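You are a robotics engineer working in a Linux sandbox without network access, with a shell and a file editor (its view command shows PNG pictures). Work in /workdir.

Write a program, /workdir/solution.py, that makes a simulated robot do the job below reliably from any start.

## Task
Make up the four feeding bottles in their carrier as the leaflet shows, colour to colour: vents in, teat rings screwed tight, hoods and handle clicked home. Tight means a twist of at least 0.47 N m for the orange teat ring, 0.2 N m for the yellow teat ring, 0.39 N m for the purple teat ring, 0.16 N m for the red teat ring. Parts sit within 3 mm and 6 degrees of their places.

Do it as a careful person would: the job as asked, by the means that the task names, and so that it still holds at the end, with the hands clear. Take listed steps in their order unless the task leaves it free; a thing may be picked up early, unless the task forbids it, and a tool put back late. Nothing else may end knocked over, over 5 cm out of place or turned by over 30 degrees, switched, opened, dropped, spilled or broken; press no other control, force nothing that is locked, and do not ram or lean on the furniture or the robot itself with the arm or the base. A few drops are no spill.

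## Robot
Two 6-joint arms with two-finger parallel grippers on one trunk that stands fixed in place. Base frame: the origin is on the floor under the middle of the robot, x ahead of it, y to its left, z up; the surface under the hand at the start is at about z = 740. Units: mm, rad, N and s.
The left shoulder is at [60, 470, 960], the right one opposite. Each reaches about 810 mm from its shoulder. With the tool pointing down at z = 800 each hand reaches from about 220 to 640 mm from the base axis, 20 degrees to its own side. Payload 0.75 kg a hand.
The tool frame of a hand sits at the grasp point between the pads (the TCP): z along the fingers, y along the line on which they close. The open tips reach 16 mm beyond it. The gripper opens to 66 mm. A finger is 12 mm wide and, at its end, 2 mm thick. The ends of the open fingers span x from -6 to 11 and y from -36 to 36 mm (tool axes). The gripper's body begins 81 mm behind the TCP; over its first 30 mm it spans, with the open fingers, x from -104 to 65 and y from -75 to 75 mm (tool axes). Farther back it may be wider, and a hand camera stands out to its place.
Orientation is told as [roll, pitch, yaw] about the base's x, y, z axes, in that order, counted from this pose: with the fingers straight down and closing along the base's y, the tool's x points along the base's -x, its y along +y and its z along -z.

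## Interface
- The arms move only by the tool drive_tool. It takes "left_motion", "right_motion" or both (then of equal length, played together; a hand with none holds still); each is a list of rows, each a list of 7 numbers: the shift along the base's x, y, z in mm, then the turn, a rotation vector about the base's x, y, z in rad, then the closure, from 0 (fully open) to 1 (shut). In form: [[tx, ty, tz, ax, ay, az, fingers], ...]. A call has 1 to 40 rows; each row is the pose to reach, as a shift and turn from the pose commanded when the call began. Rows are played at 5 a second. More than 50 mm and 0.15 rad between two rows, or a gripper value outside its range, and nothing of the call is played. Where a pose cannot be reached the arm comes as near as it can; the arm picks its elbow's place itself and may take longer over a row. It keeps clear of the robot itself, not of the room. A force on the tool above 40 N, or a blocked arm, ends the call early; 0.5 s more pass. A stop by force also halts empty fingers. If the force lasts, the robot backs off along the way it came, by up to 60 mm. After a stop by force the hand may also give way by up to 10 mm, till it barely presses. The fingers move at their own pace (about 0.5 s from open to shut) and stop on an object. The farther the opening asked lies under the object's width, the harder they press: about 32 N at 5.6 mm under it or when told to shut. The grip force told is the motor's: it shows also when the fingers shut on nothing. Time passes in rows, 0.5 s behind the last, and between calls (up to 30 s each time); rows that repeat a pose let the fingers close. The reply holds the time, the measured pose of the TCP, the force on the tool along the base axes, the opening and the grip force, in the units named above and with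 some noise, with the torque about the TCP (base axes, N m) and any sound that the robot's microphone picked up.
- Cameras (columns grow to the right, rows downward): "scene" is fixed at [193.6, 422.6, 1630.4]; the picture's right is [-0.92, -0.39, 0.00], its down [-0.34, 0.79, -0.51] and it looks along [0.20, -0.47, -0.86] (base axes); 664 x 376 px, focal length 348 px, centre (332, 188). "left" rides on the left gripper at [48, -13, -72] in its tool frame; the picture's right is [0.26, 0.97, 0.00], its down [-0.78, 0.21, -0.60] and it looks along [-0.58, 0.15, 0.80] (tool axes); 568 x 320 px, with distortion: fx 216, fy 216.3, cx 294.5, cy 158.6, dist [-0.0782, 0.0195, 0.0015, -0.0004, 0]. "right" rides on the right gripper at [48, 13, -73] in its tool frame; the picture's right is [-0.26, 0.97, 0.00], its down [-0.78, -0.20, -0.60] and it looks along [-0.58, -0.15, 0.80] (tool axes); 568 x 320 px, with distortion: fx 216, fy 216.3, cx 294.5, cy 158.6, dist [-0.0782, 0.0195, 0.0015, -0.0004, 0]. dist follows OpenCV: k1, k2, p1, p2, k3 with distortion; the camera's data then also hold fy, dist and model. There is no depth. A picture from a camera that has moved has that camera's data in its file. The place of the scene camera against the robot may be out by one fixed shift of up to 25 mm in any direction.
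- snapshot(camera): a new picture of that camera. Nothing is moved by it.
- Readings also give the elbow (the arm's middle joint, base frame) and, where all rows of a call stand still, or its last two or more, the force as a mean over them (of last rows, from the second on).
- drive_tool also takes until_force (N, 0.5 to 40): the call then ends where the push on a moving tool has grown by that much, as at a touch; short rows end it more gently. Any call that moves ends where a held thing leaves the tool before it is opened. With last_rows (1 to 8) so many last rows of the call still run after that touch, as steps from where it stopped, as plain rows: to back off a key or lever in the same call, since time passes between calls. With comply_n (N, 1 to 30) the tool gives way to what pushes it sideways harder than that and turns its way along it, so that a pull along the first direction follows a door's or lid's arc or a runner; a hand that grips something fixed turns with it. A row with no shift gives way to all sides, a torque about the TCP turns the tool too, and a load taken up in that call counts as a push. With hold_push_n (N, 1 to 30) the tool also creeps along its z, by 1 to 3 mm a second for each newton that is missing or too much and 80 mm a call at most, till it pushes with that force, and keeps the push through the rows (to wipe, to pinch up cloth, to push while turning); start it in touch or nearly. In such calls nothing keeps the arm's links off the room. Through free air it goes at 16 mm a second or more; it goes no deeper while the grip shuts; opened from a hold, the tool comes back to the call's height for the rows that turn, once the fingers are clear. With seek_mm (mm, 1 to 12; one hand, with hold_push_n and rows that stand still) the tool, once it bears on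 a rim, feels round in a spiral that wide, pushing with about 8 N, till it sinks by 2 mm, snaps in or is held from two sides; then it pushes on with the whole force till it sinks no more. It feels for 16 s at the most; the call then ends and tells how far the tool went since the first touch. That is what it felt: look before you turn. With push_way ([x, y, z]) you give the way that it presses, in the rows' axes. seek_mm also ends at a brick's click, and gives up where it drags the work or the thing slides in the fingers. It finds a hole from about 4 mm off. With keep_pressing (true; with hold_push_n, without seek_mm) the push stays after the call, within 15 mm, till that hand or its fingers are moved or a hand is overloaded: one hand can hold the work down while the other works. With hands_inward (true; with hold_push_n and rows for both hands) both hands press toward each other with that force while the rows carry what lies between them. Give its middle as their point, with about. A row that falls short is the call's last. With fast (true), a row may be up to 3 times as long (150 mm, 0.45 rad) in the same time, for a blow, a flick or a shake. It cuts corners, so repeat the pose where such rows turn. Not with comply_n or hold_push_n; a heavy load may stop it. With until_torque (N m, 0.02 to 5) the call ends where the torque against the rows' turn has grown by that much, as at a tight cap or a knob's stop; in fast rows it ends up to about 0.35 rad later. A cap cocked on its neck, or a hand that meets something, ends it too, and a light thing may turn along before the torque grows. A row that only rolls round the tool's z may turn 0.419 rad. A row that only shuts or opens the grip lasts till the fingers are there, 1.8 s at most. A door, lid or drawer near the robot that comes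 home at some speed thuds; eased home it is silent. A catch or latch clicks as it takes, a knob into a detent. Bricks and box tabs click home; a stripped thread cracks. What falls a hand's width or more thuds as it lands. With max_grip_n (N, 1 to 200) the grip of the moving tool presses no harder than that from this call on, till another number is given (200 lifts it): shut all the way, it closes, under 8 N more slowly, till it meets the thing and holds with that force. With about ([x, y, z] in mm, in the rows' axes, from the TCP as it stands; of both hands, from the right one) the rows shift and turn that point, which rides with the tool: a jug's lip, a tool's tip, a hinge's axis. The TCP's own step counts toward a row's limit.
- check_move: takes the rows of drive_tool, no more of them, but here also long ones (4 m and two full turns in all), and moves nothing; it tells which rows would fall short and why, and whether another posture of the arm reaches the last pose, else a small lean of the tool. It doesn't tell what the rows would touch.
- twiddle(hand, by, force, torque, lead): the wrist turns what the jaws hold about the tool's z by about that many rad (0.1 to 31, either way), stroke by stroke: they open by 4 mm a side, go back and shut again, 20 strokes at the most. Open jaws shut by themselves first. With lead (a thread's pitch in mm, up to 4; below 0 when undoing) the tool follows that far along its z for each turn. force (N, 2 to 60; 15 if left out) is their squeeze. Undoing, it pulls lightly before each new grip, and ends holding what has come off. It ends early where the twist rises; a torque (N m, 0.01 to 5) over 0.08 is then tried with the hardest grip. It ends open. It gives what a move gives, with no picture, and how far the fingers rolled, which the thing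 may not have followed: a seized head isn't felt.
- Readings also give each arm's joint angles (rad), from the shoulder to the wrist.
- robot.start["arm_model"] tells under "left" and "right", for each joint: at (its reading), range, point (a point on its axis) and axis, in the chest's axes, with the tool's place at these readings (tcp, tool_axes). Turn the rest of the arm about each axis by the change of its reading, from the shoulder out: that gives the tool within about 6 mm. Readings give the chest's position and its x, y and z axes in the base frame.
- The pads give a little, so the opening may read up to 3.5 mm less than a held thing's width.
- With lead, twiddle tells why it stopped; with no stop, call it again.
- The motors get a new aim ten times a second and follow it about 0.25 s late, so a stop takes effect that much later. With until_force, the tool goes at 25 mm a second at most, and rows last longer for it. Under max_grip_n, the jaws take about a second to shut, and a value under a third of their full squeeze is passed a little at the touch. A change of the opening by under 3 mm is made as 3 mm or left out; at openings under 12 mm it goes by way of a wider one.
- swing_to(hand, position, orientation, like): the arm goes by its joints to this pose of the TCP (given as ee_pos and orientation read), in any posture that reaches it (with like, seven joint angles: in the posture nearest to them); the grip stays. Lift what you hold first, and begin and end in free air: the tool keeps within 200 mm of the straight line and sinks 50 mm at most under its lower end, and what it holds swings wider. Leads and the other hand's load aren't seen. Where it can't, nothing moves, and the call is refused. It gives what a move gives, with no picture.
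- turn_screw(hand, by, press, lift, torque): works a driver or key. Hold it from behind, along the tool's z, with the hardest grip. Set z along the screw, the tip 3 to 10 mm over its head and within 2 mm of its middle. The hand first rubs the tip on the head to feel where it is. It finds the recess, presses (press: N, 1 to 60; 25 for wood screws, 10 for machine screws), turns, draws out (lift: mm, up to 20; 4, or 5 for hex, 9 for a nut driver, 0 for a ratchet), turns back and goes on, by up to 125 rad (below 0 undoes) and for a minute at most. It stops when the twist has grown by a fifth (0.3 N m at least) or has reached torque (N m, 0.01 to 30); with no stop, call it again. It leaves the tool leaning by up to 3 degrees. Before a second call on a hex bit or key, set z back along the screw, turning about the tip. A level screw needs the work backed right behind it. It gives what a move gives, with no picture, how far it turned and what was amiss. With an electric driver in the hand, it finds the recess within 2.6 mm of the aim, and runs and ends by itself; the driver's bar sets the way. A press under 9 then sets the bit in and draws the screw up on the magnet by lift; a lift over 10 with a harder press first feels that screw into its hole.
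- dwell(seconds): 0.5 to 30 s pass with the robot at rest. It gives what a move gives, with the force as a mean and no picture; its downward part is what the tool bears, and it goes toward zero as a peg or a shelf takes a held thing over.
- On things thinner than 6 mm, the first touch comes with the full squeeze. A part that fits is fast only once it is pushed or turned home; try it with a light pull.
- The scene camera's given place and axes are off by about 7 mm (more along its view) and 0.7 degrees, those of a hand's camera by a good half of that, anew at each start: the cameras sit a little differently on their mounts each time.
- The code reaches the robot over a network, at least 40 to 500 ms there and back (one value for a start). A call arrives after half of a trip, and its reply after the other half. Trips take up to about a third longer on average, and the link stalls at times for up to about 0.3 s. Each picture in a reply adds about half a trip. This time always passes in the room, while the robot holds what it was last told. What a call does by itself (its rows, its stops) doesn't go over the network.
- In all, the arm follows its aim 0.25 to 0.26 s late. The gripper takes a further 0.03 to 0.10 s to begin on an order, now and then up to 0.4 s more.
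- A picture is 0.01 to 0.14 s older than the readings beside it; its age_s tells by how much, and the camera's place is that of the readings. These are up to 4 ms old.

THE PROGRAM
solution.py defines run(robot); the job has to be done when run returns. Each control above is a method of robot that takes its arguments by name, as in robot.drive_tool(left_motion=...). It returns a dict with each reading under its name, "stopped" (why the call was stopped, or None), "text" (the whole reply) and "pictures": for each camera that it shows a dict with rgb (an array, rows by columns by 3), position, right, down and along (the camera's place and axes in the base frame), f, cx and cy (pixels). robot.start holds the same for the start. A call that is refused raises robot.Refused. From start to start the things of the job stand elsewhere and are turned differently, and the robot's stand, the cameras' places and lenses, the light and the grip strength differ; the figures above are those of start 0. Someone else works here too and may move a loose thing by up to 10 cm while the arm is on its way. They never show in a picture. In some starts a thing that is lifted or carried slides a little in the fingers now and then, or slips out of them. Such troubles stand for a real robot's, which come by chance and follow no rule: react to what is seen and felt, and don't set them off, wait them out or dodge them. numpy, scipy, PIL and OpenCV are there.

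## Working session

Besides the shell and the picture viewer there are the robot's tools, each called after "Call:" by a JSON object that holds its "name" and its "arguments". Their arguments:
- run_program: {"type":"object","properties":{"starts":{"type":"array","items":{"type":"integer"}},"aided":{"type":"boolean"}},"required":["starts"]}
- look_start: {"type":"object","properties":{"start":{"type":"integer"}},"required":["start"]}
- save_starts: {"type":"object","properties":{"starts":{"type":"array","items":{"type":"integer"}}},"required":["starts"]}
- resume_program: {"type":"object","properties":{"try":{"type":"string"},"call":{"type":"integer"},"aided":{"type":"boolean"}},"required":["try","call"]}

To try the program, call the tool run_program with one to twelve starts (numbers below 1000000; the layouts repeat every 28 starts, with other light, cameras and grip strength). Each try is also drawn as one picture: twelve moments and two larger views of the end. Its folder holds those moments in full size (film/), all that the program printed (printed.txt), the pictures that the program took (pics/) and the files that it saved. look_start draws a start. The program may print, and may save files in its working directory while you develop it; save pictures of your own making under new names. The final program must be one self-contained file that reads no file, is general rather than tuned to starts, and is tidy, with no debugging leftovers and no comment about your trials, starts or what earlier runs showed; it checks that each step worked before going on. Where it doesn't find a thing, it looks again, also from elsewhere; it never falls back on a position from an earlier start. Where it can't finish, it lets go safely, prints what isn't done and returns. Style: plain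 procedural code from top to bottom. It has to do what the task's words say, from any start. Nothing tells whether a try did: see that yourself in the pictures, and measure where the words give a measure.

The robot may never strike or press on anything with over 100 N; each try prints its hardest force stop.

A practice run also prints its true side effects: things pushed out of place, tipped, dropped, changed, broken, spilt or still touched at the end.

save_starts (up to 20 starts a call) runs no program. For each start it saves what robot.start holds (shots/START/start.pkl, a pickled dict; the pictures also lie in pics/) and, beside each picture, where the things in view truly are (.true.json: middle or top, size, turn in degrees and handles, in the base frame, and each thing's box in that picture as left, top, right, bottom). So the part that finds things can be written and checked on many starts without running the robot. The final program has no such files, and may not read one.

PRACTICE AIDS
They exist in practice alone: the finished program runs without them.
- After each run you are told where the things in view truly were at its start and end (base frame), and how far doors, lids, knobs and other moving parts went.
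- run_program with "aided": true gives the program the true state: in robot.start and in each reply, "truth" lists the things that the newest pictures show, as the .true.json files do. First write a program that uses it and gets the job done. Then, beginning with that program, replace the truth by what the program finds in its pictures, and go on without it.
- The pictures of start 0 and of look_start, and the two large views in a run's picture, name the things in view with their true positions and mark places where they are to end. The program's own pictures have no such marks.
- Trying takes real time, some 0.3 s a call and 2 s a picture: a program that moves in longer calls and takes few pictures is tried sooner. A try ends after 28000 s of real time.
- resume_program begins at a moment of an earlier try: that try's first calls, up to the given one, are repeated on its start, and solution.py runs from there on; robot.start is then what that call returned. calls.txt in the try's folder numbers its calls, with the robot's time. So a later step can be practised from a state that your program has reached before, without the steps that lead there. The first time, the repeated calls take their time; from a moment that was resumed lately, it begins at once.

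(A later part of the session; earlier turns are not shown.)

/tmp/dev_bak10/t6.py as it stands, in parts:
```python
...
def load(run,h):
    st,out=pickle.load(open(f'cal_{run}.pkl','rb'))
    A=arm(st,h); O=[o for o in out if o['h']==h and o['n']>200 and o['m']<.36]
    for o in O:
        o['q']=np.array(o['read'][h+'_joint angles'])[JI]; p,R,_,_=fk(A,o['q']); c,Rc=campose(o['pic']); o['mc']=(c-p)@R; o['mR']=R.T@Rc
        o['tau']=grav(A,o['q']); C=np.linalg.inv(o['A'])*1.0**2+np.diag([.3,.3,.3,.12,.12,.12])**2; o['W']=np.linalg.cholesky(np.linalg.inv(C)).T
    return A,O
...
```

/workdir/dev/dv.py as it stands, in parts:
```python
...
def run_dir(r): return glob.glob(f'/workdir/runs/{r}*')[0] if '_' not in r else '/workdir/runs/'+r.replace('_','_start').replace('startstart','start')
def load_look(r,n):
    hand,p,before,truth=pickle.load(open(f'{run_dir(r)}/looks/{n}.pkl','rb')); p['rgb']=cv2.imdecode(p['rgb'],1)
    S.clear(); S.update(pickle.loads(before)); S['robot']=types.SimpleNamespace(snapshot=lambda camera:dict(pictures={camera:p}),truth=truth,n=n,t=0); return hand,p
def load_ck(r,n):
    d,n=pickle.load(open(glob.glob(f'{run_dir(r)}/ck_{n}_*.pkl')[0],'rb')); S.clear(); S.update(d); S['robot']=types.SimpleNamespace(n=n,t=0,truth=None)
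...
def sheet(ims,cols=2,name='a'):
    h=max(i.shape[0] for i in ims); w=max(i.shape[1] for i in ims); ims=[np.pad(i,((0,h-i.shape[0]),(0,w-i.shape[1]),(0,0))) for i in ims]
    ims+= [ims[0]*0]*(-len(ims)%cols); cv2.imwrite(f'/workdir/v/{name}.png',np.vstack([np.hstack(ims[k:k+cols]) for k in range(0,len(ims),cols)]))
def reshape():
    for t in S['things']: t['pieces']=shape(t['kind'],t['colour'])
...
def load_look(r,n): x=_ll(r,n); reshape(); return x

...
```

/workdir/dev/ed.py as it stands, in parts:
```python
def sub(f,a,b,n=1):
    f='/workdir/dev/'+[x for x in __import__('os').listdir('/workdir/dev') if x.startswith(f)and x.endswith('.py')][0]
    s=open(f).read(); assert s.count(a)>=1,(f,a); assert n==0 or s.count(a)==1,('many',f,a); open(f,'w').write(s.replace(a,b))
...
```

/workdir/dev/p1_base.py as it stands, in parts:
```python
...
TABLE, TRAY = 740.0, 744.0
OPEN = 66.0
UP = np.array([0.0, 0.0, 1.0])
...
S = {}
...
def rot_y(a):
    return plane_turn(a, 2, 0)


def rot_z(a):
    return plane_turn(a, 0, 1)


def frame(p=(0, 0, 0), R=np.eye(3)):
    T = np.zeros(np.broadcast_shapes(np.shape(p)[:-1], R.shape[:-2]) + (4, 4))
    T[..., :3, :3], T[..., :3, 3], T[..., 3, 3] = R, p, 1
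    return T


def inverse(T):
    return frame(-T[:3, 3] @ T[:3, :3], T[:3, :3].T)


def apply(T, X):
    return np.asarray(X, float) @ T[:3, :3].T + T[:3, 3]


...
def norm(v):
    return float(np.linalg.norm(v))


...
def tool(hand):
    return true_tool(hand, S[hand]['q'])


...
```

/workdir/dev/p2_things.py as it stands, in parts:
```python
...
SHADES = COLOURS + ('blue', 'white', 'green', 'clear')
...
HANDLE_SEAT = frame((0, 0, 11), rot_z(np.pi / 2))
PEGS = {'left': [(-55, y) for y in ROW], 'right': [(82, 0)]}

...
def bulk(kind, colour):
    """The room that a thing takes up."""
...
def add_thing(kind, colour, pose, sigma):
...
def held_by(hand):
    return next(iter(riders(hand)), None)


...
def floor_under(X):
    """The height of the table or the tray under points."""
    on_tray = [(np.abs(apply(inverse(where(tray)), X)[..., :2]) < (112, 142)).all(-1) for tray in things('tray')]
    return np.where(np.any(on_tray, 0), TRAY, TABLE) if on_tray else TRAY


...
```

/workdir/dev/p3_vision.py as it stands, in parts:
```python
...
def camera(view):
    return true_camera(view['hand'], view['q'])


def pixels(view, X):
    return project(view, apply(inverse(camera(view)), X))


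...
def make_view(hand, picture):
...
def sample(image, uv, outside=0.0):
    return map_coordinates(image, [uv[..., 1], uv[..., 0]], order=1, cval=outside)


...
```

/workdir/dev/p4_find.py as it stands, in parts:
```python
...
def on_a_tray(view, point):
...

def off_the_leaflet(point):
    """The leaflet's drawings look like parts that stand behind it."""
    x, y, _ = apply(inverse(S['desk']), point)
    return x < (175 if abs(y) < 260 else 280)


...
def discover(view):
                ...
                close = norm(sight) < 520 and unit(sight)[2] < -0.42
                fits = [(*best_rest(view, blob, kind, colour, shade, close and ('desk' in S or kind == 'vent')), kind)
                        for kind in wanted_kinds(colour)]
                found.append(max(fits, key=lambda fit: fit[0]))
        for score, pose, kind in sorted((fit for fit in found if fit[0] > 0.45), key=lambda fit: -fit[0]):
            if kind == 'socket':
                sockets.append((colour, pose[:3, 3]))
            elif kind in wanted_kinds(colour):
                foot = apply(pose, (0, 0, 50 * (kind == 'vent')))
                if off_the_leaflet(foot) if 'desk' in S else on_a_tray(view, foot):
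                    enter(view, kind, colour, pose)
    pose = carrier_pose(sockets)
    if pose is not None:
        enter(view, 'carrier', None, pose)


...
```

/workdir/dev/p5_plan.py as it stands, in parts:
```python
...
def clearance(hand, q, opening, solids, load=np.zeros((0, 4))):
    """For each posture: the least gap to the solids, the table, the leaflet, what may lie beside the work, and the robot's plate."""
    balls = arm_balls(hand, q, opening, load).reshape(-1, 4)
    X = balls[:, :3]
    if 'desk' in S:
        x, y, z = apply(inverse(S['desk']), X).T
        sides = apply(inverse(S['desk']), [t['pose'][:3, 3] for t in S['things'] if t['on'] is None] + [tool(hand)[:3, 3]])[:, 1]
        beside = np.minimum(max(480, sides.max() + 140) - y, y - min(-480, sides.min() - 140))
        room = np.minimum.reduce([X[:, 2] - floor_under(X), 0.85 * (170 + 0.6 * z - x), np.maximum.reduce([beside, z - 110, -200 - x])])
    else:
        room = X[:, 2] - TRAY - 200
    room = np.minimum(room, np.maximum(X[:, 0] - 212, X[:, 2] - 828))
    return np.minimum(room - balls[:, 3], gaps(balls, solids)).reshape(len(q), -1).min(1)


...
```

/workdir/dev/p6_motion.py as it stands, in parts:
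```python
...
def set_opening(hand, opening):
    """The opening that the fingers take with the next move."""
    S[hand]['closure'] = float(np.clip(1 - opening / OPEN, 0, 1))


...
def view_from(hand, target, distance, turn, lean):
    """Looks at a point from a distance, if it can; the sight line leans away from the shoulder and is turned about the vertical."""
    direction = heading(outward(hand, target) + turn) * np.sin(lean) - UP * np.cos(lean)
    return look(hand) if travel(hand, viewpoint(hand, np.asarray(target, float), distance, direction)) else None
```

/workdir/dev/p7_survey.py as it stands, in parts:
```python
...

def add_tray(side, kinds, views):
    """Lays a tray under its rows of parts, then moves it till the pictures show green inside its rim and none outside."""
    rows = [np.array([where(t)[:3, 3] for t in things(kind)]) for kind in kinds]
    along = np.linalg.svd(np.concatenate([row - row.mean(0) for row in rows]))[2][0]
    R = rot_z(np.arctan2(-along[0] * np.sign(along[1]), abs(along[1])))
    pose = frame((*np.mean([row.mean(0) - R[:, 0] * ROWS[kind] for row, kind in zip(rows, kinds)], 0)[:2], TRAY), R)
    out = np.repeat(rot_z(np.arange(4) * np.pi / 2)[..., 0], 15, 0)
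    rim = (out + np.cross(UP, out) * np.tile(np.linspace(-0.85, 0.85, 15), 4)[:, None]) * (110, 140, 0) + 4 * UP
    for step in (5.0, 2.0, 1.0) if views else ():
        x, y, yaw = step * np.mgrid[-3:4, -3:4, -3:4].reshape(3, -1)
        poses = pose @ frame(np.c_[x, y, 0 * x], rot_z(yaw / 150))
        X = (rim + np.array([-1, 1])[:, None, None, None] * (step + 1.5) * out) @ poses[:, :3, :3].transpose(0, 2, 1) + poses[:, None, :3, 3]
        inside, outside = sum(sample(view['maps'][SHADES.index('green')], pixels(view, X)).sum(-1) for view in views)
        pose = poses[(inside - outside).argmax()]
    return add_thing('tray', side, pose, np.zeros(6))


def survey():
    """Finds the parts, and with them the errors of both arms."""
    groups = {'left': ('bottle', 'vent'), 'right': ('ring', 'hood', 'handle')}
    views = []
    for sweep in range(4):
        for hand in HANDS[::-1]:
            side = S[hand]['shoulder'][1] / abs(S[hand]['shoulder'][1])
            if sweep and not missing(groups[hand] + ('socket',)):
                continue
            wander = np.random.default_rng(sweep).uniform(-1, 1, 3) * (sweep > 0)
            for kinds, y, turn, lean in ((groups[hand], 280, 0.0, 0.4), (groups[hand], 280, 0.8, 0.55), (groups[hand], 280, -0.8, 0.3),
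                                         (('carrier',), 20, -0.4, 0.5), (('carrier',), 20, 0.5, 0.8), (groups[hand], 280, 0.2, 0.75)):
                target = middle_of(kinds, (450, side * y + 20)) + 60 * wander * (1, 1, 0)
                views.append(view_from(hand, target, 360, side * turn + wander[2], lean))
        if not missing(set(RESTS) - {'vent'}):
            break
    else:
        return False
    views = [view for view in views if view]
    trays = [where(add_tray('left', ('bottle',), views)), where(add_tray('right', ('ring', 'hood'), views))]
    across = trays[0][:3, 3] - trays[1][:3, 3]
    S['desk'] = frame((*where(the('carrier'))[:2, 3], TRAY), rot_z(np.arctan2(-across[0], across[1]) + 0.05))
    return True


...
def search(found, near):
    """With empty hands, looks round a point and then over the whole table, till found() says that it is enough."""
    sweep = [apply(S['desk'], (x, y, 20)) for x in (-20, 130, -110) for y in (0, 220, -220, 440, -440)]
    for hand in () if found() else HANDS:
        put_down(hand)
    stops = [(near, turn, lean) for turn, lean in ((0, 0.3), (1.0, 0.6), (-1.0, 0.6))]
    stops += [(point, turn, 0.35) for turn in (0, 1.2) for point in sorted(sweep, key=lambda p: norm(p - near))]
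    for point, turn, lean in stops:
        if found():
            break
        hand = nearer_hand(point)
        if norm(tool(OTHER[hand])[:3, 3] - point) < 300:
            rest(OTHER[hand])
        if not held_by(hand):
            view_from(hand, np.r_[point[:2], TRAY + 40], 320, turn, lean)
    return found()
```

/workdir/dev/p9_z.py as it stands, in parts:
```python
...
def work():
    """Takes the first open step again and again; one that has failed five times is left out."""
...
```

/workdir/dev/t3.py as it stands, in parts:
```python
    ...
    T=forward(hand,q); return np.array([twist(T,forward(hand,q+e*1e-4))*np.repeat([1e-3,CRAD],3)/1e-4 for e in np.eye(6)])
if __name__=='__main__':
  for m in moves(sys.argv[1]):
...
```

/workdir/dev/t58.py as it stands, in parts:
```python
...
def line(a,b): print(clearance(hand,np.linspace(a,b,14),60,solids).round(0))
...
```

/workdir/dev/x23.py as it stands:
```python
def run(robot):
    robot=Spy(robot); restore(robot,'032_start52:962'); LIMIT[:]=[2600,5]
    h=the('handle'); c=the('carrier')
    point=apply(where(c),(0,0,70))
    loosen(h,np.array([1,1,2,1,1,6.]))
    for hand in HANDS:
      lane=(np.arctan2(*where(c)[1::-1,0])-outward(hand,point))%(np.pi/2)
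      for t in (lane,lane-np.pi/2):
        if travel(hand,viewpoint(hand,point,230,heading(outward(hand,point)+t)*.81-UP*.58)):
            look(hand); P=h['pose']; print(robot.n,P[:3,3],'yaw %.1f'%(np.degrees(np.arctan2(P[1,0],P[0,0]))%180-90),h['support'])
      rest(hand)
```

```bash
cd /workdir/dev; grep -ln "leaflet" *.py; sed -n 1,125p p3_vision.py; cat lk.py | head -40; ls /workdir/runs/045_start212/ | head -30; ls /workdir/runs/045_start212/looks | sort -n | head -16 | tr '\n' ' '
```

```text
p4_find.py
p5_plan.py
p9_z.py

# ---------------------------------------------------------------- pictures

STRIDE = 2
WOOD = np.array([0.6, 0.482, 0.348])
# Outline of the open finger nearer to the camera and of the farther one: (x, distance from the pad, z) in tool axes.
FINGER_LINES = ([(14.04, 14.27, -12), (8.41, 1.98, 16.33), (8.41, 0.31, 16.33), (-1.56, 0.31, 16.33), (-18.35, 4.9, -30)],
                [(13.94, 13.41, -12), (8.35, 0.86, 16.17), (8.35, -0.77, 16.17), (-1.46, -0.77, 16.17), (-18.53, 4.14, -30)])
FINGER_HULL = np.array([(8.6, 2, 16.4), (8.6, 0, 16.4), (-1.8, 0, 16.4), (-1.8, 2, 16.4), (14, 14, -12), (14, 0, -12),
                        (20, 21, -28), (23, 5, -45), (24, 27, -45), (-24, 5, -45), (-24, 27, -45), (22, 30, -62), (-24, 30, -62)])


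def project(view, Y):
    """Pixels of points that are given in the camera's axes."""
    k1, k2, p1, p2 = view['dist'][:4]
    z = np.maximum(Y[..., 2], 1.0)
    x, y = Y[..., 0] / z, Y[..., 1] / z
    r2 = np.minimum(x * x + y * y, 4.0)
    g = 1 + k1 * r2 + k2 * r2 * r2
    return np.stack([view['f'] * (x * g + 2 * p1 * x * y + p2 * (r2 + 2 * x * x)) + view['cx'],
                     view['fy'] * (y * g + p1 * (r2 + 2 * y * y) + 2 * p2 * x * y) + view['cy']], -1)


def rays(view, uv):
    k1, k2, p1, p2 = view['dist'][:4]
    x = xd = (uv[..., 0] - view['cx']) / view['f']
    y = yd = (uv[..., 1] - view['cy']) / view['fy']
    for _ in range(7):
        r2 = x * x + y * y
        g = 1 + k1 * r2 + k2 * r2 * r2
        x, y = (xd - 2 * p1 * x * y - p2 * (r2 + 2 * x * x)) / g, (yd - p1 * (r2 + 2 * y * y) - 2 * p2 * x * y) / g
    d = np.stack([x, y, np.ones_like(x)], -1)
    return d / np.linalg.norm(d, axis=-1, keepdims=True)


def camera(view):
    return true_camera(view['hand'], view['q'])


def pixels(view, X):
    return project(view, apply(inverse(camera(view)), X))


def on_level(view, uv, z):
    C = camera(view)
    d = C[:3, :3] @ rays(view, np.asarray(uv, float))
    return C[:3, 3] + d * (z - C[2, 3]) / min(d[2], -0.05)


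def balanced(hand, rgb, spread=1):
    """The picture with the camera's colour cast and the brightness set by the wooden top."""
    arm, image = S[hand], rgb.astype(np.float32) / 255
    cast = np.float32(np.median(arm['casts'] or [(1, 1, 1)], 0))
    h, s, v = cv2.split(cv2.cvtColor(cv2.GaussianBlur(image, (0, 0), 1.0) * cast, cv2.COLOR_RGB2HSV))
    wood = image[(np.abs(h - 33) < 8 * spread) & (np.abs(s - 0.42) < 0.12 * spread) & (v > 0.2)]
    if len(wood) > 8000:
        arm['casts'].append(WOOD / WOOD[0] / np.median(wood / wood[:, :1], 0))
        arm['gain'] = WOOD[0] / np.median(wood[:, 0])
    return image * cast * np.float32(arm['gain'])


def shade_maps(image):
    """For each shade, how well each pixel shows it; and the black pixels, which belong to the robot."""
    h, s, v = cv2.split(cv2.cvtColor(cv2.GaussianBlur(image, (0, 0), 0.6), cv2.COLOR_RGB2HSV))
    h = (h + 40) % 360 - 40
    maps = [ramp(h, -25, -15) * ramp(h, 17, 11) * ramp(s, 0.25, 0.4),
            ramp(h, 11, 17) * ramp(h, 40, 34) * ramp(s + 0.018 * (32 - np.minimum(h, 32)), 0.5, 0.6),
            ramp(h, 39, 45) * ramp(h, 80, 68) * ramp(s, 0.32, 0.48),
            ramp(h, 222, 238) * ramp(h, 315, 295) * ramp(s, 0.17, 0.3),
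            ramp(h, 186, 194) * ramp(h, 222, 214) * ramp(s + 0.2 * ramp(v, 0.65, 0.9), 0.4, 0.55),
            ramp(s, 0.2, 0.12) * ramp(v, 0.3, 0.4),
            ramp(h, 110, 130) * ramp(h, 195, 182) * ramp(s, 0.12, 0.2)]
    return np.array(maps, np.float32) * ramp(v, 0.1, 0.16), (v < 0.12) | ((v < 0.25) & (s < 0.22))


def finger_mask(view):
    mask = np.zeros(view['image'].shape[:2], np.uint8)
    to_camera = inverse(nudged(S[view['hand']]['mount'], S[view['hand']]['error'][12:18]))
    for side in (-1, 1):
        Y = apply(to_camera, (FINGER_HULL + (0, view['opening'] / 2, 0)) * (1, side, 1))
        hull = cv2.convexHull((Y[:, :2] / np.maximum(Y[:, 2:], 4)).astype(np.float32))[:, 0]
        rim = np.concatenate([np.linspace(a, b, 24) for a, b in zip(hull, np.roll(hull, -1, 0))])
        cv2.fillPoly(mask, [np.int32(np.round(project(view, np.c_[rim, np.ones(len(rim))] * 100)))], 1)
    return cv2.dilate(mask, np.ones((3, 3), np.uint8)) > 0


def shrink(image):
    return cv2.blur(image.astype(np.float32), (3, 3))[::STRIDE, ::STRIDE]


def make_view(hand, picture):
    arm = S[hand]
    view = {key: picture[key] for key in ('f', 'fy', 'cx', 'cy', 'dist')}
    arm['q'] = backward(hand, picture_pose(picture) @ inverse(arm['mount']), arm['q'][4])
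    view.update(hand=hand, q=arm['q'], opening=arm['opening'], image=balanced(hand, picture['rgb']))
    view['maps'], black = shade_maps(view['image'])
    view['hidden'] = (black | finger_mask(view)).astype(np.float32)
    view['small'] = np.array([shrink(m) for m in view['maps']])
    view['open'] = (shrink(view['hidden']) < 0.3).astype(np.float32)
    if 'rays' not in arm:
        rows, columns = np.mgrid[:black.shape[0]:STRIDE, :black.shape[1]:STRIDE]
        arm['rays'] = rays(view, np.dstack([columns, rows]).astype(float))
    return view


# ---------------------------------------------------------------- what a picture should show

def bodies_of(some):
    return [(thing, part, where(thing) @ part['place']) for thing in some if where(thing)[2, 3] > TABLE / 2 for part in thing['pieces']]


def cast(bodies, origin, directions):
    """For each ray: the distance to the first body that it meets, the shade there, and that body's number."""
    depth = np.full(len(directions), 1e9)
    shade, owner = np.full((2, len(directions)), -1)
    for number, (_, part, T) in enumerate(bodies):
        profile = part['profile']
        low, high = profile[:, 1].min(), profile[:, 1].max()
        w = apply(T, (0, 0, (low + high) / 2)) - origin
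        along = directions @ w
        near = np.nonzero((w @ w - along * np.abs(along)) < profile[:, 0].max() ** 2 + (high - low) ** 2 / 4 + 1)[0]
        if not len(near):
            continue
        o, d = (origin - T[:3, 3]) @ T[:3, :3], directions[near] @ T[:3, :3]
        r0, z0 = profile[:-1, :1], profile[:-1, 1:]
exec(open('/workdir/dev/dv.py').read())
ims=[]
for n in sys.argv[2:]:
    v,im=relook(sys.argv[1],int(n),1.12 if len(sys.argv)>3 else 2); ims.append(im)
    print(n,[(t['name'],"%.2f"%t["support"],'LOST'*t['lost']) for t in S['things'] if t['shown'] and t['support']<.6])
sheet(ims,2 if len(ims)>1 else 1)
calls.txt
ck_104_seat_bottle.pkl
ck_134_fit_vent.pkl
ck_164_fit_vent.pkl
ck_224_fit_vent.pkl
ck_24_seat_bottle.pkl
ck_257_fit_vent.pkl
ck_318_screw_ring.pkl
ck_424_seat_bottle.pkl
ck_470_screw_ring.pkl
ck_55_seat_bottle.pkl
ck_571_seat_bottle.pkl
ck_594_screw_ring.pkl
ck_658_seat_bottle.pkl
ck_682_screw_ring.pkl
ck_741_seat_bottle.pkl
ck_760_click_hood.pkl
ck_793_click_hood.pkl
ck_79_seat_bottle.pkl
ck_823_click_hood.pkl
ck_853_click_hood.pkl
ck_889_click_handle.pkl
ck_939_end.pkl
film
film.png
log.txt
looks
moves.pkl
pics
printed.txt
2.pkl 4.pkl 6.pkl 8.pkl 10.pkl 12.pkl 14.pkl 16.pkl 18.pkl 20.pkl 22.pkl 24.pkl 26.pkl 30.pkl 36.pkl 39.pkl 
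```

```bash
cd /workdir/dev; cat t6.py; cat dv.py | head -50; python3 - <<'E'
import json,glob
f=sorted(glob.glob('/workdir/shots/*/pics/*.true.json'))[0]
d=json.load(open(f)); print(f, [t['name'] for t in (d if isinstance(d,list) else d['things'])])
E
```

```text
exec(open('/workdir/dev/dv.py').read())
ims=[]
for a in sys.argv[1:]:
    r,n=a.split(':'); v,im=relook(r,int(n)); ims.append(im)
    print(a,[(t['name'],"%.2f"%t["support"],'LOST'*t['lost']) for t in S['things'] if t['on'] in HANDS or t['shown'] and t['support']<.6])
sheet(ims)
# dev helpers: load the parts into this namespace
import os
os.environ['OMP_NUM_THREADS']='1';os.environ['OPENBLAS_NUM_THREADS']='1'
import glob,pickle,json,time,sys,types
for _f in sorted(glob.glob('/workdir/dev/p[0-9]_*.py')): exec(compile(open(_f).read(),_f,'exec'))
from mont import mont
cv2.setNumThreads(1)
np.set_printoptions(precision=2,suppress=True,linewidth=190)
def fake(start): return types.SimpleNamespace(start=start)
def overlay(view,s=1.15,some=None,hid=False):
    im=cv2.resize((np.clip(view['image'],0,1)[...,::-1]**.8*255).astype(np.uint8),None,fx=s,fy=s,interpolation=cv2.INTER_CUBIC)
    if hid:
        cs,_=cv2.findContours(cv2.resize(view['hidden'],im.shape[1::-1]).round().astype(np.uint8),cv2.RETR_LIST,cv2.CHAIN_APPROX_NONE); cv2.drawContours(im,cs,-1,(255,0,255),1)
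    for thing,points,normal,inner in expected_edges(view,some or S['things']):
        uv=pixels(view,apply(where(thing),points)); f,good,free=find_edges(view,uv,normal,inner,2); r=((uv-f)*normal).sum(1)
        for a,e,g in zip(uv,r,good): cv2.circle(im,tuple(np.int32(((a+.5)*s-.5)*16)),11,(0,0,255) if not g else (0,255,0) if abs(e)<.7 else (255,255,255) if e>0 else (0,0,0),-1,cv2.LINE_AA,4)
    return im

def run_dir(r): return glob.glob(f'/workdir/runs/{r}*')[0] if '_' not in r else '/workdir/runs/'+r.replace('_','_start').replace('startstart','start')
def load_look(r,n):
    hand,p,before,truth=pickle.load(open(f'{run_dir(r)}/looks/{n}.pkl','rb')); p['rgb']=cv2.imdecode(p['rgb'],1)
    S.clear(); S.update(pickle.loads(before)); S['robot']=types.SimpleNamespace(snapshot=lambda camera:dict(pictures={camera:p}),truth=truth,n=n,t=0); return hand,p
def load_ck(r,n):
    d,n=pickle.load(open(glob.glob(f'{run_dir(r)}/ck_{n}_*.pkl')[0],'rb')); S.clear(); S.update(d); S['robot']=types.SimpleNamespace(n=n,t=0,truth=None)
def relook(r,n,s=1.12,hid=False):
    hand,p=load_look(r,n); v=look(hand); im=overlay(v,s,hid=hid); cv2.putText(im,f'{n} {hand}',(4,14),0,.45,(255,255,255)); return v,im
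def sheet(ims,cols=2,name='a'):
    h=max(i.shape[0] for i in ims); w=max(i.shape[1] for i in ims); ims=[np.pad(i,((0,h-i.shape[0]),(0,w-i.shape[1]),(0,0))) for i in ims]
    ims+= [ims[0]*0]*(-len(ims)%cols); cv2.imwrite(f'/workdir/v/{name}.png',np.vstack([np.hstack(ims[k:k+cols]) for k in range(0,len(ims),cols)]))
def reshape():
    for t in S['things']: t['pieces']=shape(t['kind'],t['colour'])
_ll=load_look
def load_look(r,n): x=_ll(r,n); reshape(); return x

_ll2=load_look
def load_look(r,n):
    hand,p=_ll2(r,n)
    if 'casts' not in S[hand]:
        f=f'/tmp/cast_{r}_{hand}.pkl'; S[hand]['casts']=[]; S[hand]['gain']=g=float(np.ravel(S[hand].get('gain',1.0))[0])
        if not os.path.exists(f):
            L=[pickle.load(open(x,'rb')) for x in sorted(glob.glob(run_dir(r)+'/looks/*.pkl'),key=lambda x:int(os.path.basename(x)[:-4]))[:14]]
            for k,l in enumerate([l for l in L if l[0]==hand]): balanced(hand,cv2.imdecode(l[1]['rgb'],1),1+(k==0))
            pickle.dump(S[hand]['casts'],open(f,'wb'))
        S[hand]['casts']=pickle.load(open(f,'rb')); S[hand]['gain']=g
    return hand,p
/workdir/shots/0/pics/000_left.true.json ['bottle carrier', 'orange banded bottle', 'vent tube', 'yellow banded bottle', 'vent tube', 'purple banded bottle', 'vent tube', 'red banded bottle', 'vent tube', 'orange teat ring', 'orange hood', 'yellow teat ring', 'yellow hood', 'purple teat ring', 'purple hood', 'red teat ring']
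```

```bash
cd /workdir/dev; cat > t70.py <<'E'
exec(open('/workdir/dev/dv.py').read())
def survey_views(r):
    d=run_dir(r); n0=min(int(os.path.basename(f).split('_')[1]) for f in glob.glob(d+'/ck_*'))
    L=[]
    for n in sorted(int(os.path.basename(f)[:-4]) for f in glob.glob(d+'/looks/*.pkl')):
        if n<=n0:
            hand,p=load_look(r,n); L.append(make_view(hand,p))
    load_ck(r,n0); return L
if __name__=='__main__' and len(sys.argv)>1 and sys.argv[0].endswith('t70.py'):
    ims=[]
    for r in sys.argv[1:]:
        V=survey_views(r)
        x,y=np.mgrid[400:60:-2.5,400:-400:-2.5]
        X=apply(S['desk'],np.dstack([x,y,0*x-4]))
        acc=[]
        for v in V:
            uv=pixels(v,X).astype(np.float32); Y=apply(inverse(camera(v)),X)
            ok=(sample(v['hidden'],uv,1.0)<.3)&(Y[...,2]>.5*np.linalg.norm(Y,axis=-1))
            im=cv2.remap(v['image'],uv[...,0],uv[...,1],cv2.INTER_LINEAR); im[~ok]=np.nan; acc.append(im)
        im=np.nan_to_num(np.nanmedian(acc,0)); im=(np.clip(im,0,1)[...,::-1]**.8*255).astype(np.uint8).copy()
        for xx in (170,200,250): cv2.line(im,(0,int((400-xx)/2.5)),(25,int((400-xx)/2.5)),(0,0,255),1)
        cv2.putText(im,r,(3,12),0,.4,(0,255,255)); ims.append(im)
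    sheet(ims,4)
E
python3 t70.py 044_{200..211} 045_{212..223} 2>&1 | grep -v Warn | tail -5
```

```text
(no output)
```

View /workdir/v/a.png

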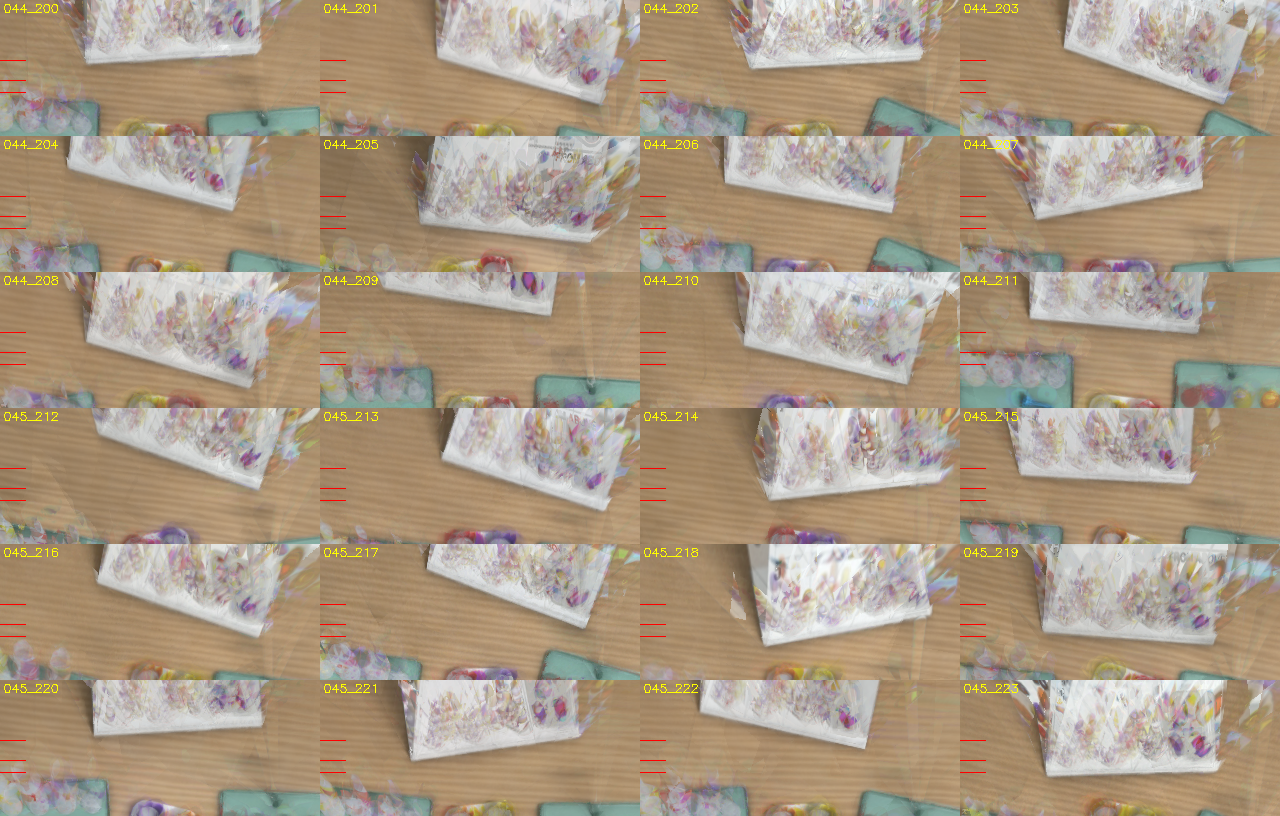

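```bash
cd /workdir/dev; sed -n '/^def sample/,/^$/p' p3_vision.py; cat > t71.py <<'E'
exec(open('/workdir/dev/t70.py').read().split("if __name__")[0])
def find_leaflet(views):
    pose = S['desk'] @ frame((240, 0, TABLE - TRAY))
    along = np.linspace(-200, 200, 21)
    out = np.r_[np.tile((-1, 0, 0), (21, 1)), [(0, -1, 0), (0, 1, 0)] * 2]
    edge = np.r_[np.outer(along, (0, 1, 0)) + 3*UP, [(x, y, x / 0.6) for x in (8, 16) for y in (-210, 210)]]
    for step in (16.0, 5.0, 1.5):
        x, y, yaw = step * np.mgrid[-7:8, -5:6, -5:6].reshape(3, -1)
        poses = pose @ frame(np.c_[x, y, 0 * x], rot_z(yaw / 200))
        X = (edge + np.array([-1, 1])[:, None, None, None] * (0.7 * step + 2) * out) @ poses[:, :3, :3].transpose(0, 2, 1) + poses[:, None, :3, 3]
        inside, outside = sum(sample(view['maps'][SHADES.index('white')]*(1-view['hidden']), pixels(view, X)).sum(-1) for view in views)
        pose = poses[(inside - outside).argmax()]
    return pose,(inside-outside).max()
ims=[]
for r in sys.argv[1:]:
    V=survey_views(r); t=time.time(); P,sc=find_leaflet(V); t=time.time()-t
    D=inverse(S['desk'])@P; res=[]
    for sl in np.arange(.2,.9,.04):
        s,y=np.mgrid[240:20:-3,200:-200:-3]; n=np.hypot(1,sl)
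        best=[]
        for dx in (-9,-6,-3,0,3,6,9):
            X=apply(P,np.dstack([s*sl/n+dx,y,s/n])); acc=[]
            for v in V:
                uv=pixels(v,X).astype(np.float32); Y=apply(inverse(camera(v)),X)
                ok=(sample(v['hidden'],uv,1.0)<.3)&(Y[...,2]>.5*np.linalg.norm(Y,axis=-1))
                g=cv2.remap(v['maps'][5],uv[...,0],uv[...,1],cv2.INTER_LINEAR); g[~ok]=np.nan; acc.append(g)
            acc=np.array(acc); m=np.isfinite(acc).sum(0)>2
            best.append((np.nanmean(np.nanvar(acc[:,m],0)),round(sl,2),dx))
        res.append(min(best))
    print(r,len(V),D[:2,3],'yaw %.1f'%np.degrees(np.arctan2(D[1,0],D[0,0])),'score %.0f %.1fs'%(sc,t),'slope',min(res))
    sl,dx=min(res)[1:]; s,y=np.mgrid[340:-20:-1.5,240:-240:-1.5]; n=np.hypot(1,sl); X=apply(P,np.dstack([s*sl/n+dx,y,s/n])); acc=[]
    for v in V:
        uv=pixels(v,X).astype(np.float32); Y=apply(inverse(camera(v)),X)
        ok=(sample(v['hidden'],uv,1.0)<.3)&(Y[...,2]>.5*np.linalg.norm(Y,axis=-1))
        im=cv2.remap(v['image'],uv[...,0],uv[...,1],cv2.INTER_LINEAR); im[~ok]=np.nan; acc.append(im)
    im=np.nan_to_num(np.nanmedian(acc,0)); im=(np.clip(im,0,1)[...,::-1]**.8*255).astype(np.uint8).copy(); cv2.putText(im,r,(3,12),0,.4,(0,255,255)); cv2.rectangle(im,(20,int(43/1.5)),(300,int(340/1.5)),(0,0,255),1); ims.append(im)
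sheet(ims,4)
E
python3 -W ignore t71.py 044_{200,201,203,205,207,209} 045_{212,214,218,219,221,223}
```

```text
def sample(image, uv, outside=0.0):
    return map_coordinates(image, [uv[..., 1], uv[..., 0]], order=1, cval=outside)

044_200 12 [249.04 -26.  ] yaw 3.2 score 147 0.4s slope (np.float32(0.014560374), np.float64(0.56), 0)
044_201 12 [195.72 -93.72] yaw -15.9 score 145 0.4s slope (np.float32(0.014503404), np.float64(0.56), 0)
044_203 12 [206.75 -56.78] yaw -19.3 score 171 0.5s slope (np.float32(0.0075652325), np.float64(0.56), 0)
044_205 12 [153.68 -61.95] yaw -6.4 score 173 0.4s slope (np.float32(0.013768151), np.float64(0.56), 0)
044_207 12 [226.91   3.47] yaw 10.6 score 170 0.4s slope (np.float32(0.010579105), np.float64(0.56), -3)
044_209 12 [321.48  31.76] yaw -9.6 score 121 0.4s slope (np.float32(0.008380082), np.float64(0.56), -3)
045_212 12 [260.91 -44.32] yaw -19.3 score 143 0.3s slope (np.float32(0.012157003), np.float64(0.56), -3)
045_214 12 [184.79 -91.35] yaw 6.0 score 136 0.3s slope (np.float32(0.016465185), np.float64(0.56), -3)
045_218 12 [172.29 -78.53] yaw 10.6 score 123 0.4s slope (np.float32(0.021903576), np.float64(0.56), 3)
045_219 12 [161.14 -20.61] yaw -4.2 score 173 0.4s slope (np.float32(0.014526587), np.float64(0.56), 3)
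045_221 12 [226.28 -36.73] yaw 8.2 score 133 0.2s slope (np.float32(0.015456386), np.float64(0.56), -3)
045_223 12 [163.54 -27.54] yaw 1.4 score 167 0.4s slope (np.float32(0.01731089), np.float64(0.56), 0)
```

View /workdir/v/a.png

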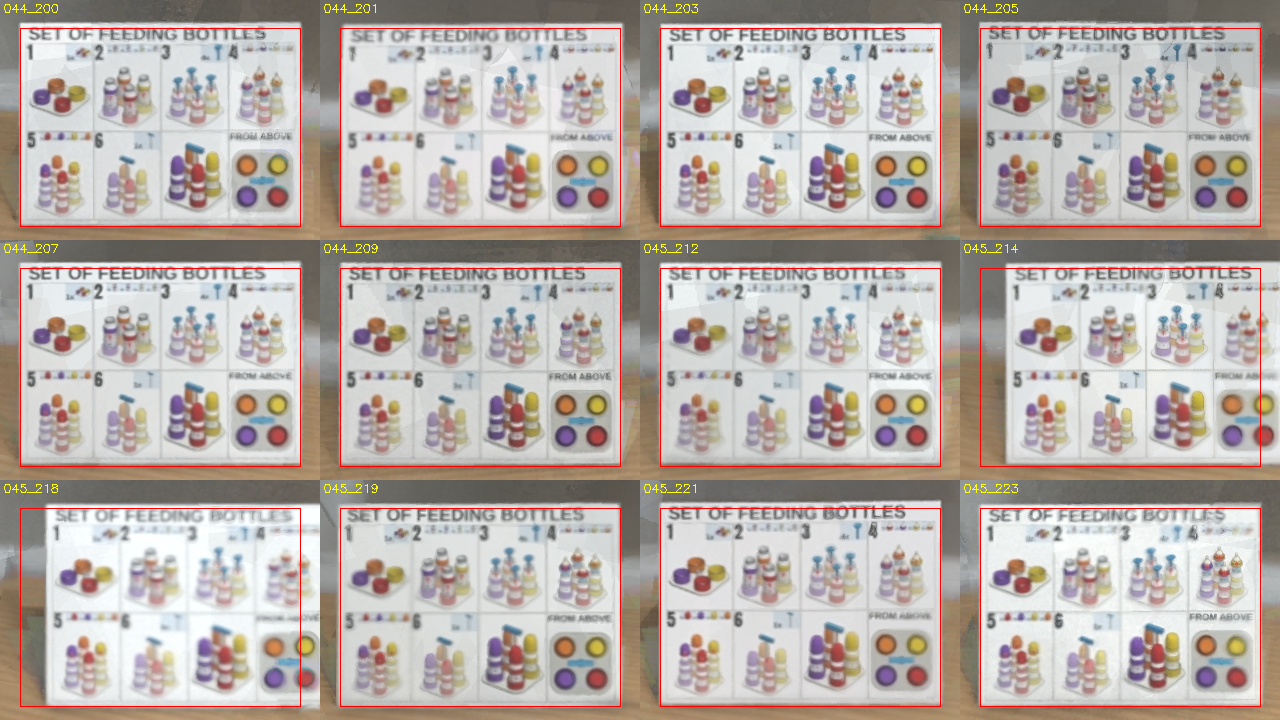

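```bash
cd /workdir/dev; cat ed.py; cat > /tmp/e1.py <<'E'
from ed import *
sub('p7','''def add_tray(side, kinds, views):
    """Lays a tray under its rows of parts, then moves it till the pictures show green inside its rim and none outside."""
''','''def fit_rim(pose, rim, out, shade, views, steps, count):
    """Moves a thing over the table till the pictures show its shade inside its rim and none outside."""
    maps = [view['maps'][SHADES.index(shade)] * (1 - view['hidden']) for view in views]
    for step in steps if views else ():
        x, y, yaw = step * (np.indices([2 * count + 1] * 3).reshape(3, -1) - count)
        poses = pose @ frame(np.c_[x, y, 0 * x], rot_z(yaw / 150))
        X = (rim + np.array([-1, 1])[:, None, None, None] * (step + 1.5) * out) @ poses[:, :3, :3].transpose(0, 2, 1) + poses[:, None, :3, 3]
        inside, outside = sum(sample(shown, pixels(view, X)).sum(-1) for view, shown in zip(views, maps))
        pose = poses[(inside - outside).argmax()]
    return pose


def find_leaflet(views):
    """The pose of the leaflet's board: its origin is the middle of the lower edge, x goes into the board and z up along it."""
    rim = [(0, y, 3) for y in range(-200, 201, 20)] + [(0.58 * z, y, z) for z in (14, 28) for y in (-LEAFLET[0], LEAFLET[0])]
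    out = np.array([(-1, 0, 0)] * 21 + [(0, -1, 0), (0, 1, 0)] * 2)
    return fit_rim(S['desk'] @ frame((240, -40, TABLE - TRAY)), rim, out, 'white', views, (14.0, 3.0), 7) @ frame(R=rot_y(np.pi / 6))


def add_tray(side, kinds, views):
    """Lays a tray under its rows of parts and fits it to the pictures."""
''')
sub('p7','''    for step in (5.0, 2.0, 1.0) if views else ():
        x, y, yaw = step * np.mgrid[-3:4, -3:4, -3:4].reshape(3, -1)
        poses = pose @ frame(np.c_[x, y, 0 * x], rot_z(yaw / 150))
        X = (rim + np.array([-1, 1])[:, None, None, None] * (step + 1.5) * out) @ poses[:, :3, :3].transpose(0, 2, 1) + poses[:, None, :3, 3]
        inside, outside = sum(sample(view['maps'][SHADES.index('green')], pixels(view, X)).sum(-1) for view in views)
        pose = poses[(inside - outside).argmax()]
    return add_thing('tray', side, pose, np.zeros(6))''','''    return add_thing('tray', side, fit_rim(pose, rim, out, 'green', views, (5.0, 2.0, 1.0), 3), np.zeros(6))''')
sub('p7','''across[1]) + 0.05))
''','''across[1]) + 0.05))
    S['leaflet'] = find_leaflet(views)
''')
sub('p7','''        if not held_by(hand):
            view_from(hand, np.r_''','''        if not held_by(hand):
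            set_opening(hand, OPEN)
            view_from(hand, np.r_''')
sub('p2','''PEGS = {''','''LEAFLET = (210.0, 305.0)  # half its width, and its height
PEGS = {''')
sub('p4','''def off_the_leaflet(point):
    """The leaflet's drawings look like parts that stand behind it."""
    x, y, _ = apply(inverse(S['desk']), point)
    return x < (175 if abs(y) < 260 else 280)
''','''def off_the_leaflet(view, kind, pose):
    """The leaflet's drawings look like parts that stand behind its board or reach into it."""
    parts, to_board = bulk(kind, None), inverse(S['leaflet'])
    eye, (x, y, _) = apply(to_board, camera(view)[:3, 3]), apply(to_board @ pose, parts[:, :3]).T
    crossing = eye[1] + (y - eye[1]) * eye[0] / (eye[0] - x)
    return ((x < -parts[:, 6] / 2) | (np.abs(crossing) > LEAFLET[0] + 5)).all()
''')
sub('p4','''                foot = apply(pose, (0, 0, 50 * (kind == 'vent')))
                if off_the_leaflet(foot) if 'desk' in S else on_a_tray(view, foot):
''','''                if off_the_leaflet(view, kind, pose) if 'desk' in S else on_a_tray(view, apply(pose, 50 * UP * (kind == 'vent'))):
''')
sub('p5','''    """For each posture: the least gap to the solids, the table, the leaflet, what may lie beside the work, and the robot's plate."""''',
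'''    """For each posture: the least gap to the solids, the table, the leaflet, what may lie beside or behind the work, and the robot's plate."""''')
sub('p5','''        sides = apply(inverse(S['desk']), [t['pose'][:3, 3] for t in S['things'] if t['on'] is None] + [tool(hand)[:3, 3]])[:, 1]
        beside = np.minimum(max(480, sides.max() + 140) - y, y - min(-480, sides.min() - 140))
        room = np.minimum.reduce([X[:, 2] - floor_under(X), 0.85 * (170 + 0.6 * z - x), np.maximum.reduce([beside, z - 110, -200 - x])])
''','''        work = apply(inverse(S['desk']), [t['pose'][:3, 3] for t in S['things'] if t['on'] is None] + [tool(hand)[:3, 3]])
        beside = np.minimum(max(480, work[:, 1].max() + 140) - y, y - min(-480, work[:, 1].min() - 140))
        behind = 0.85 * (max(170, (work[:, 0] - 0.6 * np.abs(work[:, 2])).max() + 120) + 0.6 * z - x)
        into, across, up = apply(inverse(S['leaflet']), X).T
        room = np.minimum.reduce([X[:, 2] - floor_under(X), behind, np.maximum.reduce([beside, z - 110, -200 - x]),
                                  np.maximum.reduce([-into, np.abs(across) - LEAFLET[0], up - LEAFLET[1]]) - 0.02 * z])
''')
E
python3 - <<'E'
import sys; sys.path.insert(0,'/workdir/dev'); exec(open('/tmp/e1.py').read())
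E
cat > t72.py <<'E'
exec(open('/workdir/dev/t70.py').read().split("if __name__")[0])
ims=[]
for r in sys.argv[1:]:
    V=survey_views(r); t=time.time(); P=find_leaflet(V); t=time.time()-t
    pickle.dump(P,open(f'/tmp/leaf_{r}.pkl','wb'))
    s,y=np.mgrid[340:-20:-2.25,240:-240:-2.25]; X=apply(P,np.dstack([0*s,y,s])); acc=[]
    for v in V:
        uv=pixels(v,X).astype(np.float32); Y=apply(inverse(camera(v)),X)
        ok=(sample(v['hidden'],uv,1.0)<.3)&(Y[...,2]>.5*np.linalg.norm(Y,axis=-1))
        im=cv2.remap(v['image'],uv[...,0],uv[...,1],cv2.INTER_LINEAR); im[~ok]=np.nan; acc.append(im)
    im=np.nan_to_num(np.nanmedian(acc,0)); im=(np.clip(im,0,1)[...,::-1]**.8*255).astype(np.uint8).copy(); cv2.putText(im,r+' %.1fs'%t,(3,12),0,.4,(0,255,255)); cv2.rectangle(im,(13,int(35/2.25)),(200,int(340/2.25)),(0,0,255),1); ims.append(im)
sheet(ims,6)
E
python3 -W ignore t72.py 044_{200..211} 045_{212..223} $(ls -d /workdir/runs/043_* | sed 's/.*runs\///; s/start//')
```

```text
def sub(f,a,b,n=1):
    f='/workdir/dev/'+[x for x in __import__('os').listdir('/workdir/dev') if x.startswith(f)and x.endswith('.py')][0]
    s=open(f).read(); assert s.count(a)>=1,(f,a); assert n==0 or s.count(a)==1,('many',f,a); open(f,'w').write(s.replace(a,b))
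def fn(f,name,new):
    import re
    f='/workdir/dev/'+[x for x in __import__('os').listdir('/workdir/dev') if x.startswith(f)and x.endswith('.py')][0]
    s=open(f).read(); m=re.search(r'^def %s\(.*?(?=^\S|\Z)'%name,s,re.S|re.M); a=m.start(); m2=re.compile(r'\n\n\n(?=\S)|\n*\Z').search(s,a)
    open(f,'w').write(s[:a]+new.strip('\n')+s[m2.start():] if new else s[:a]+s[m2.end():])
```

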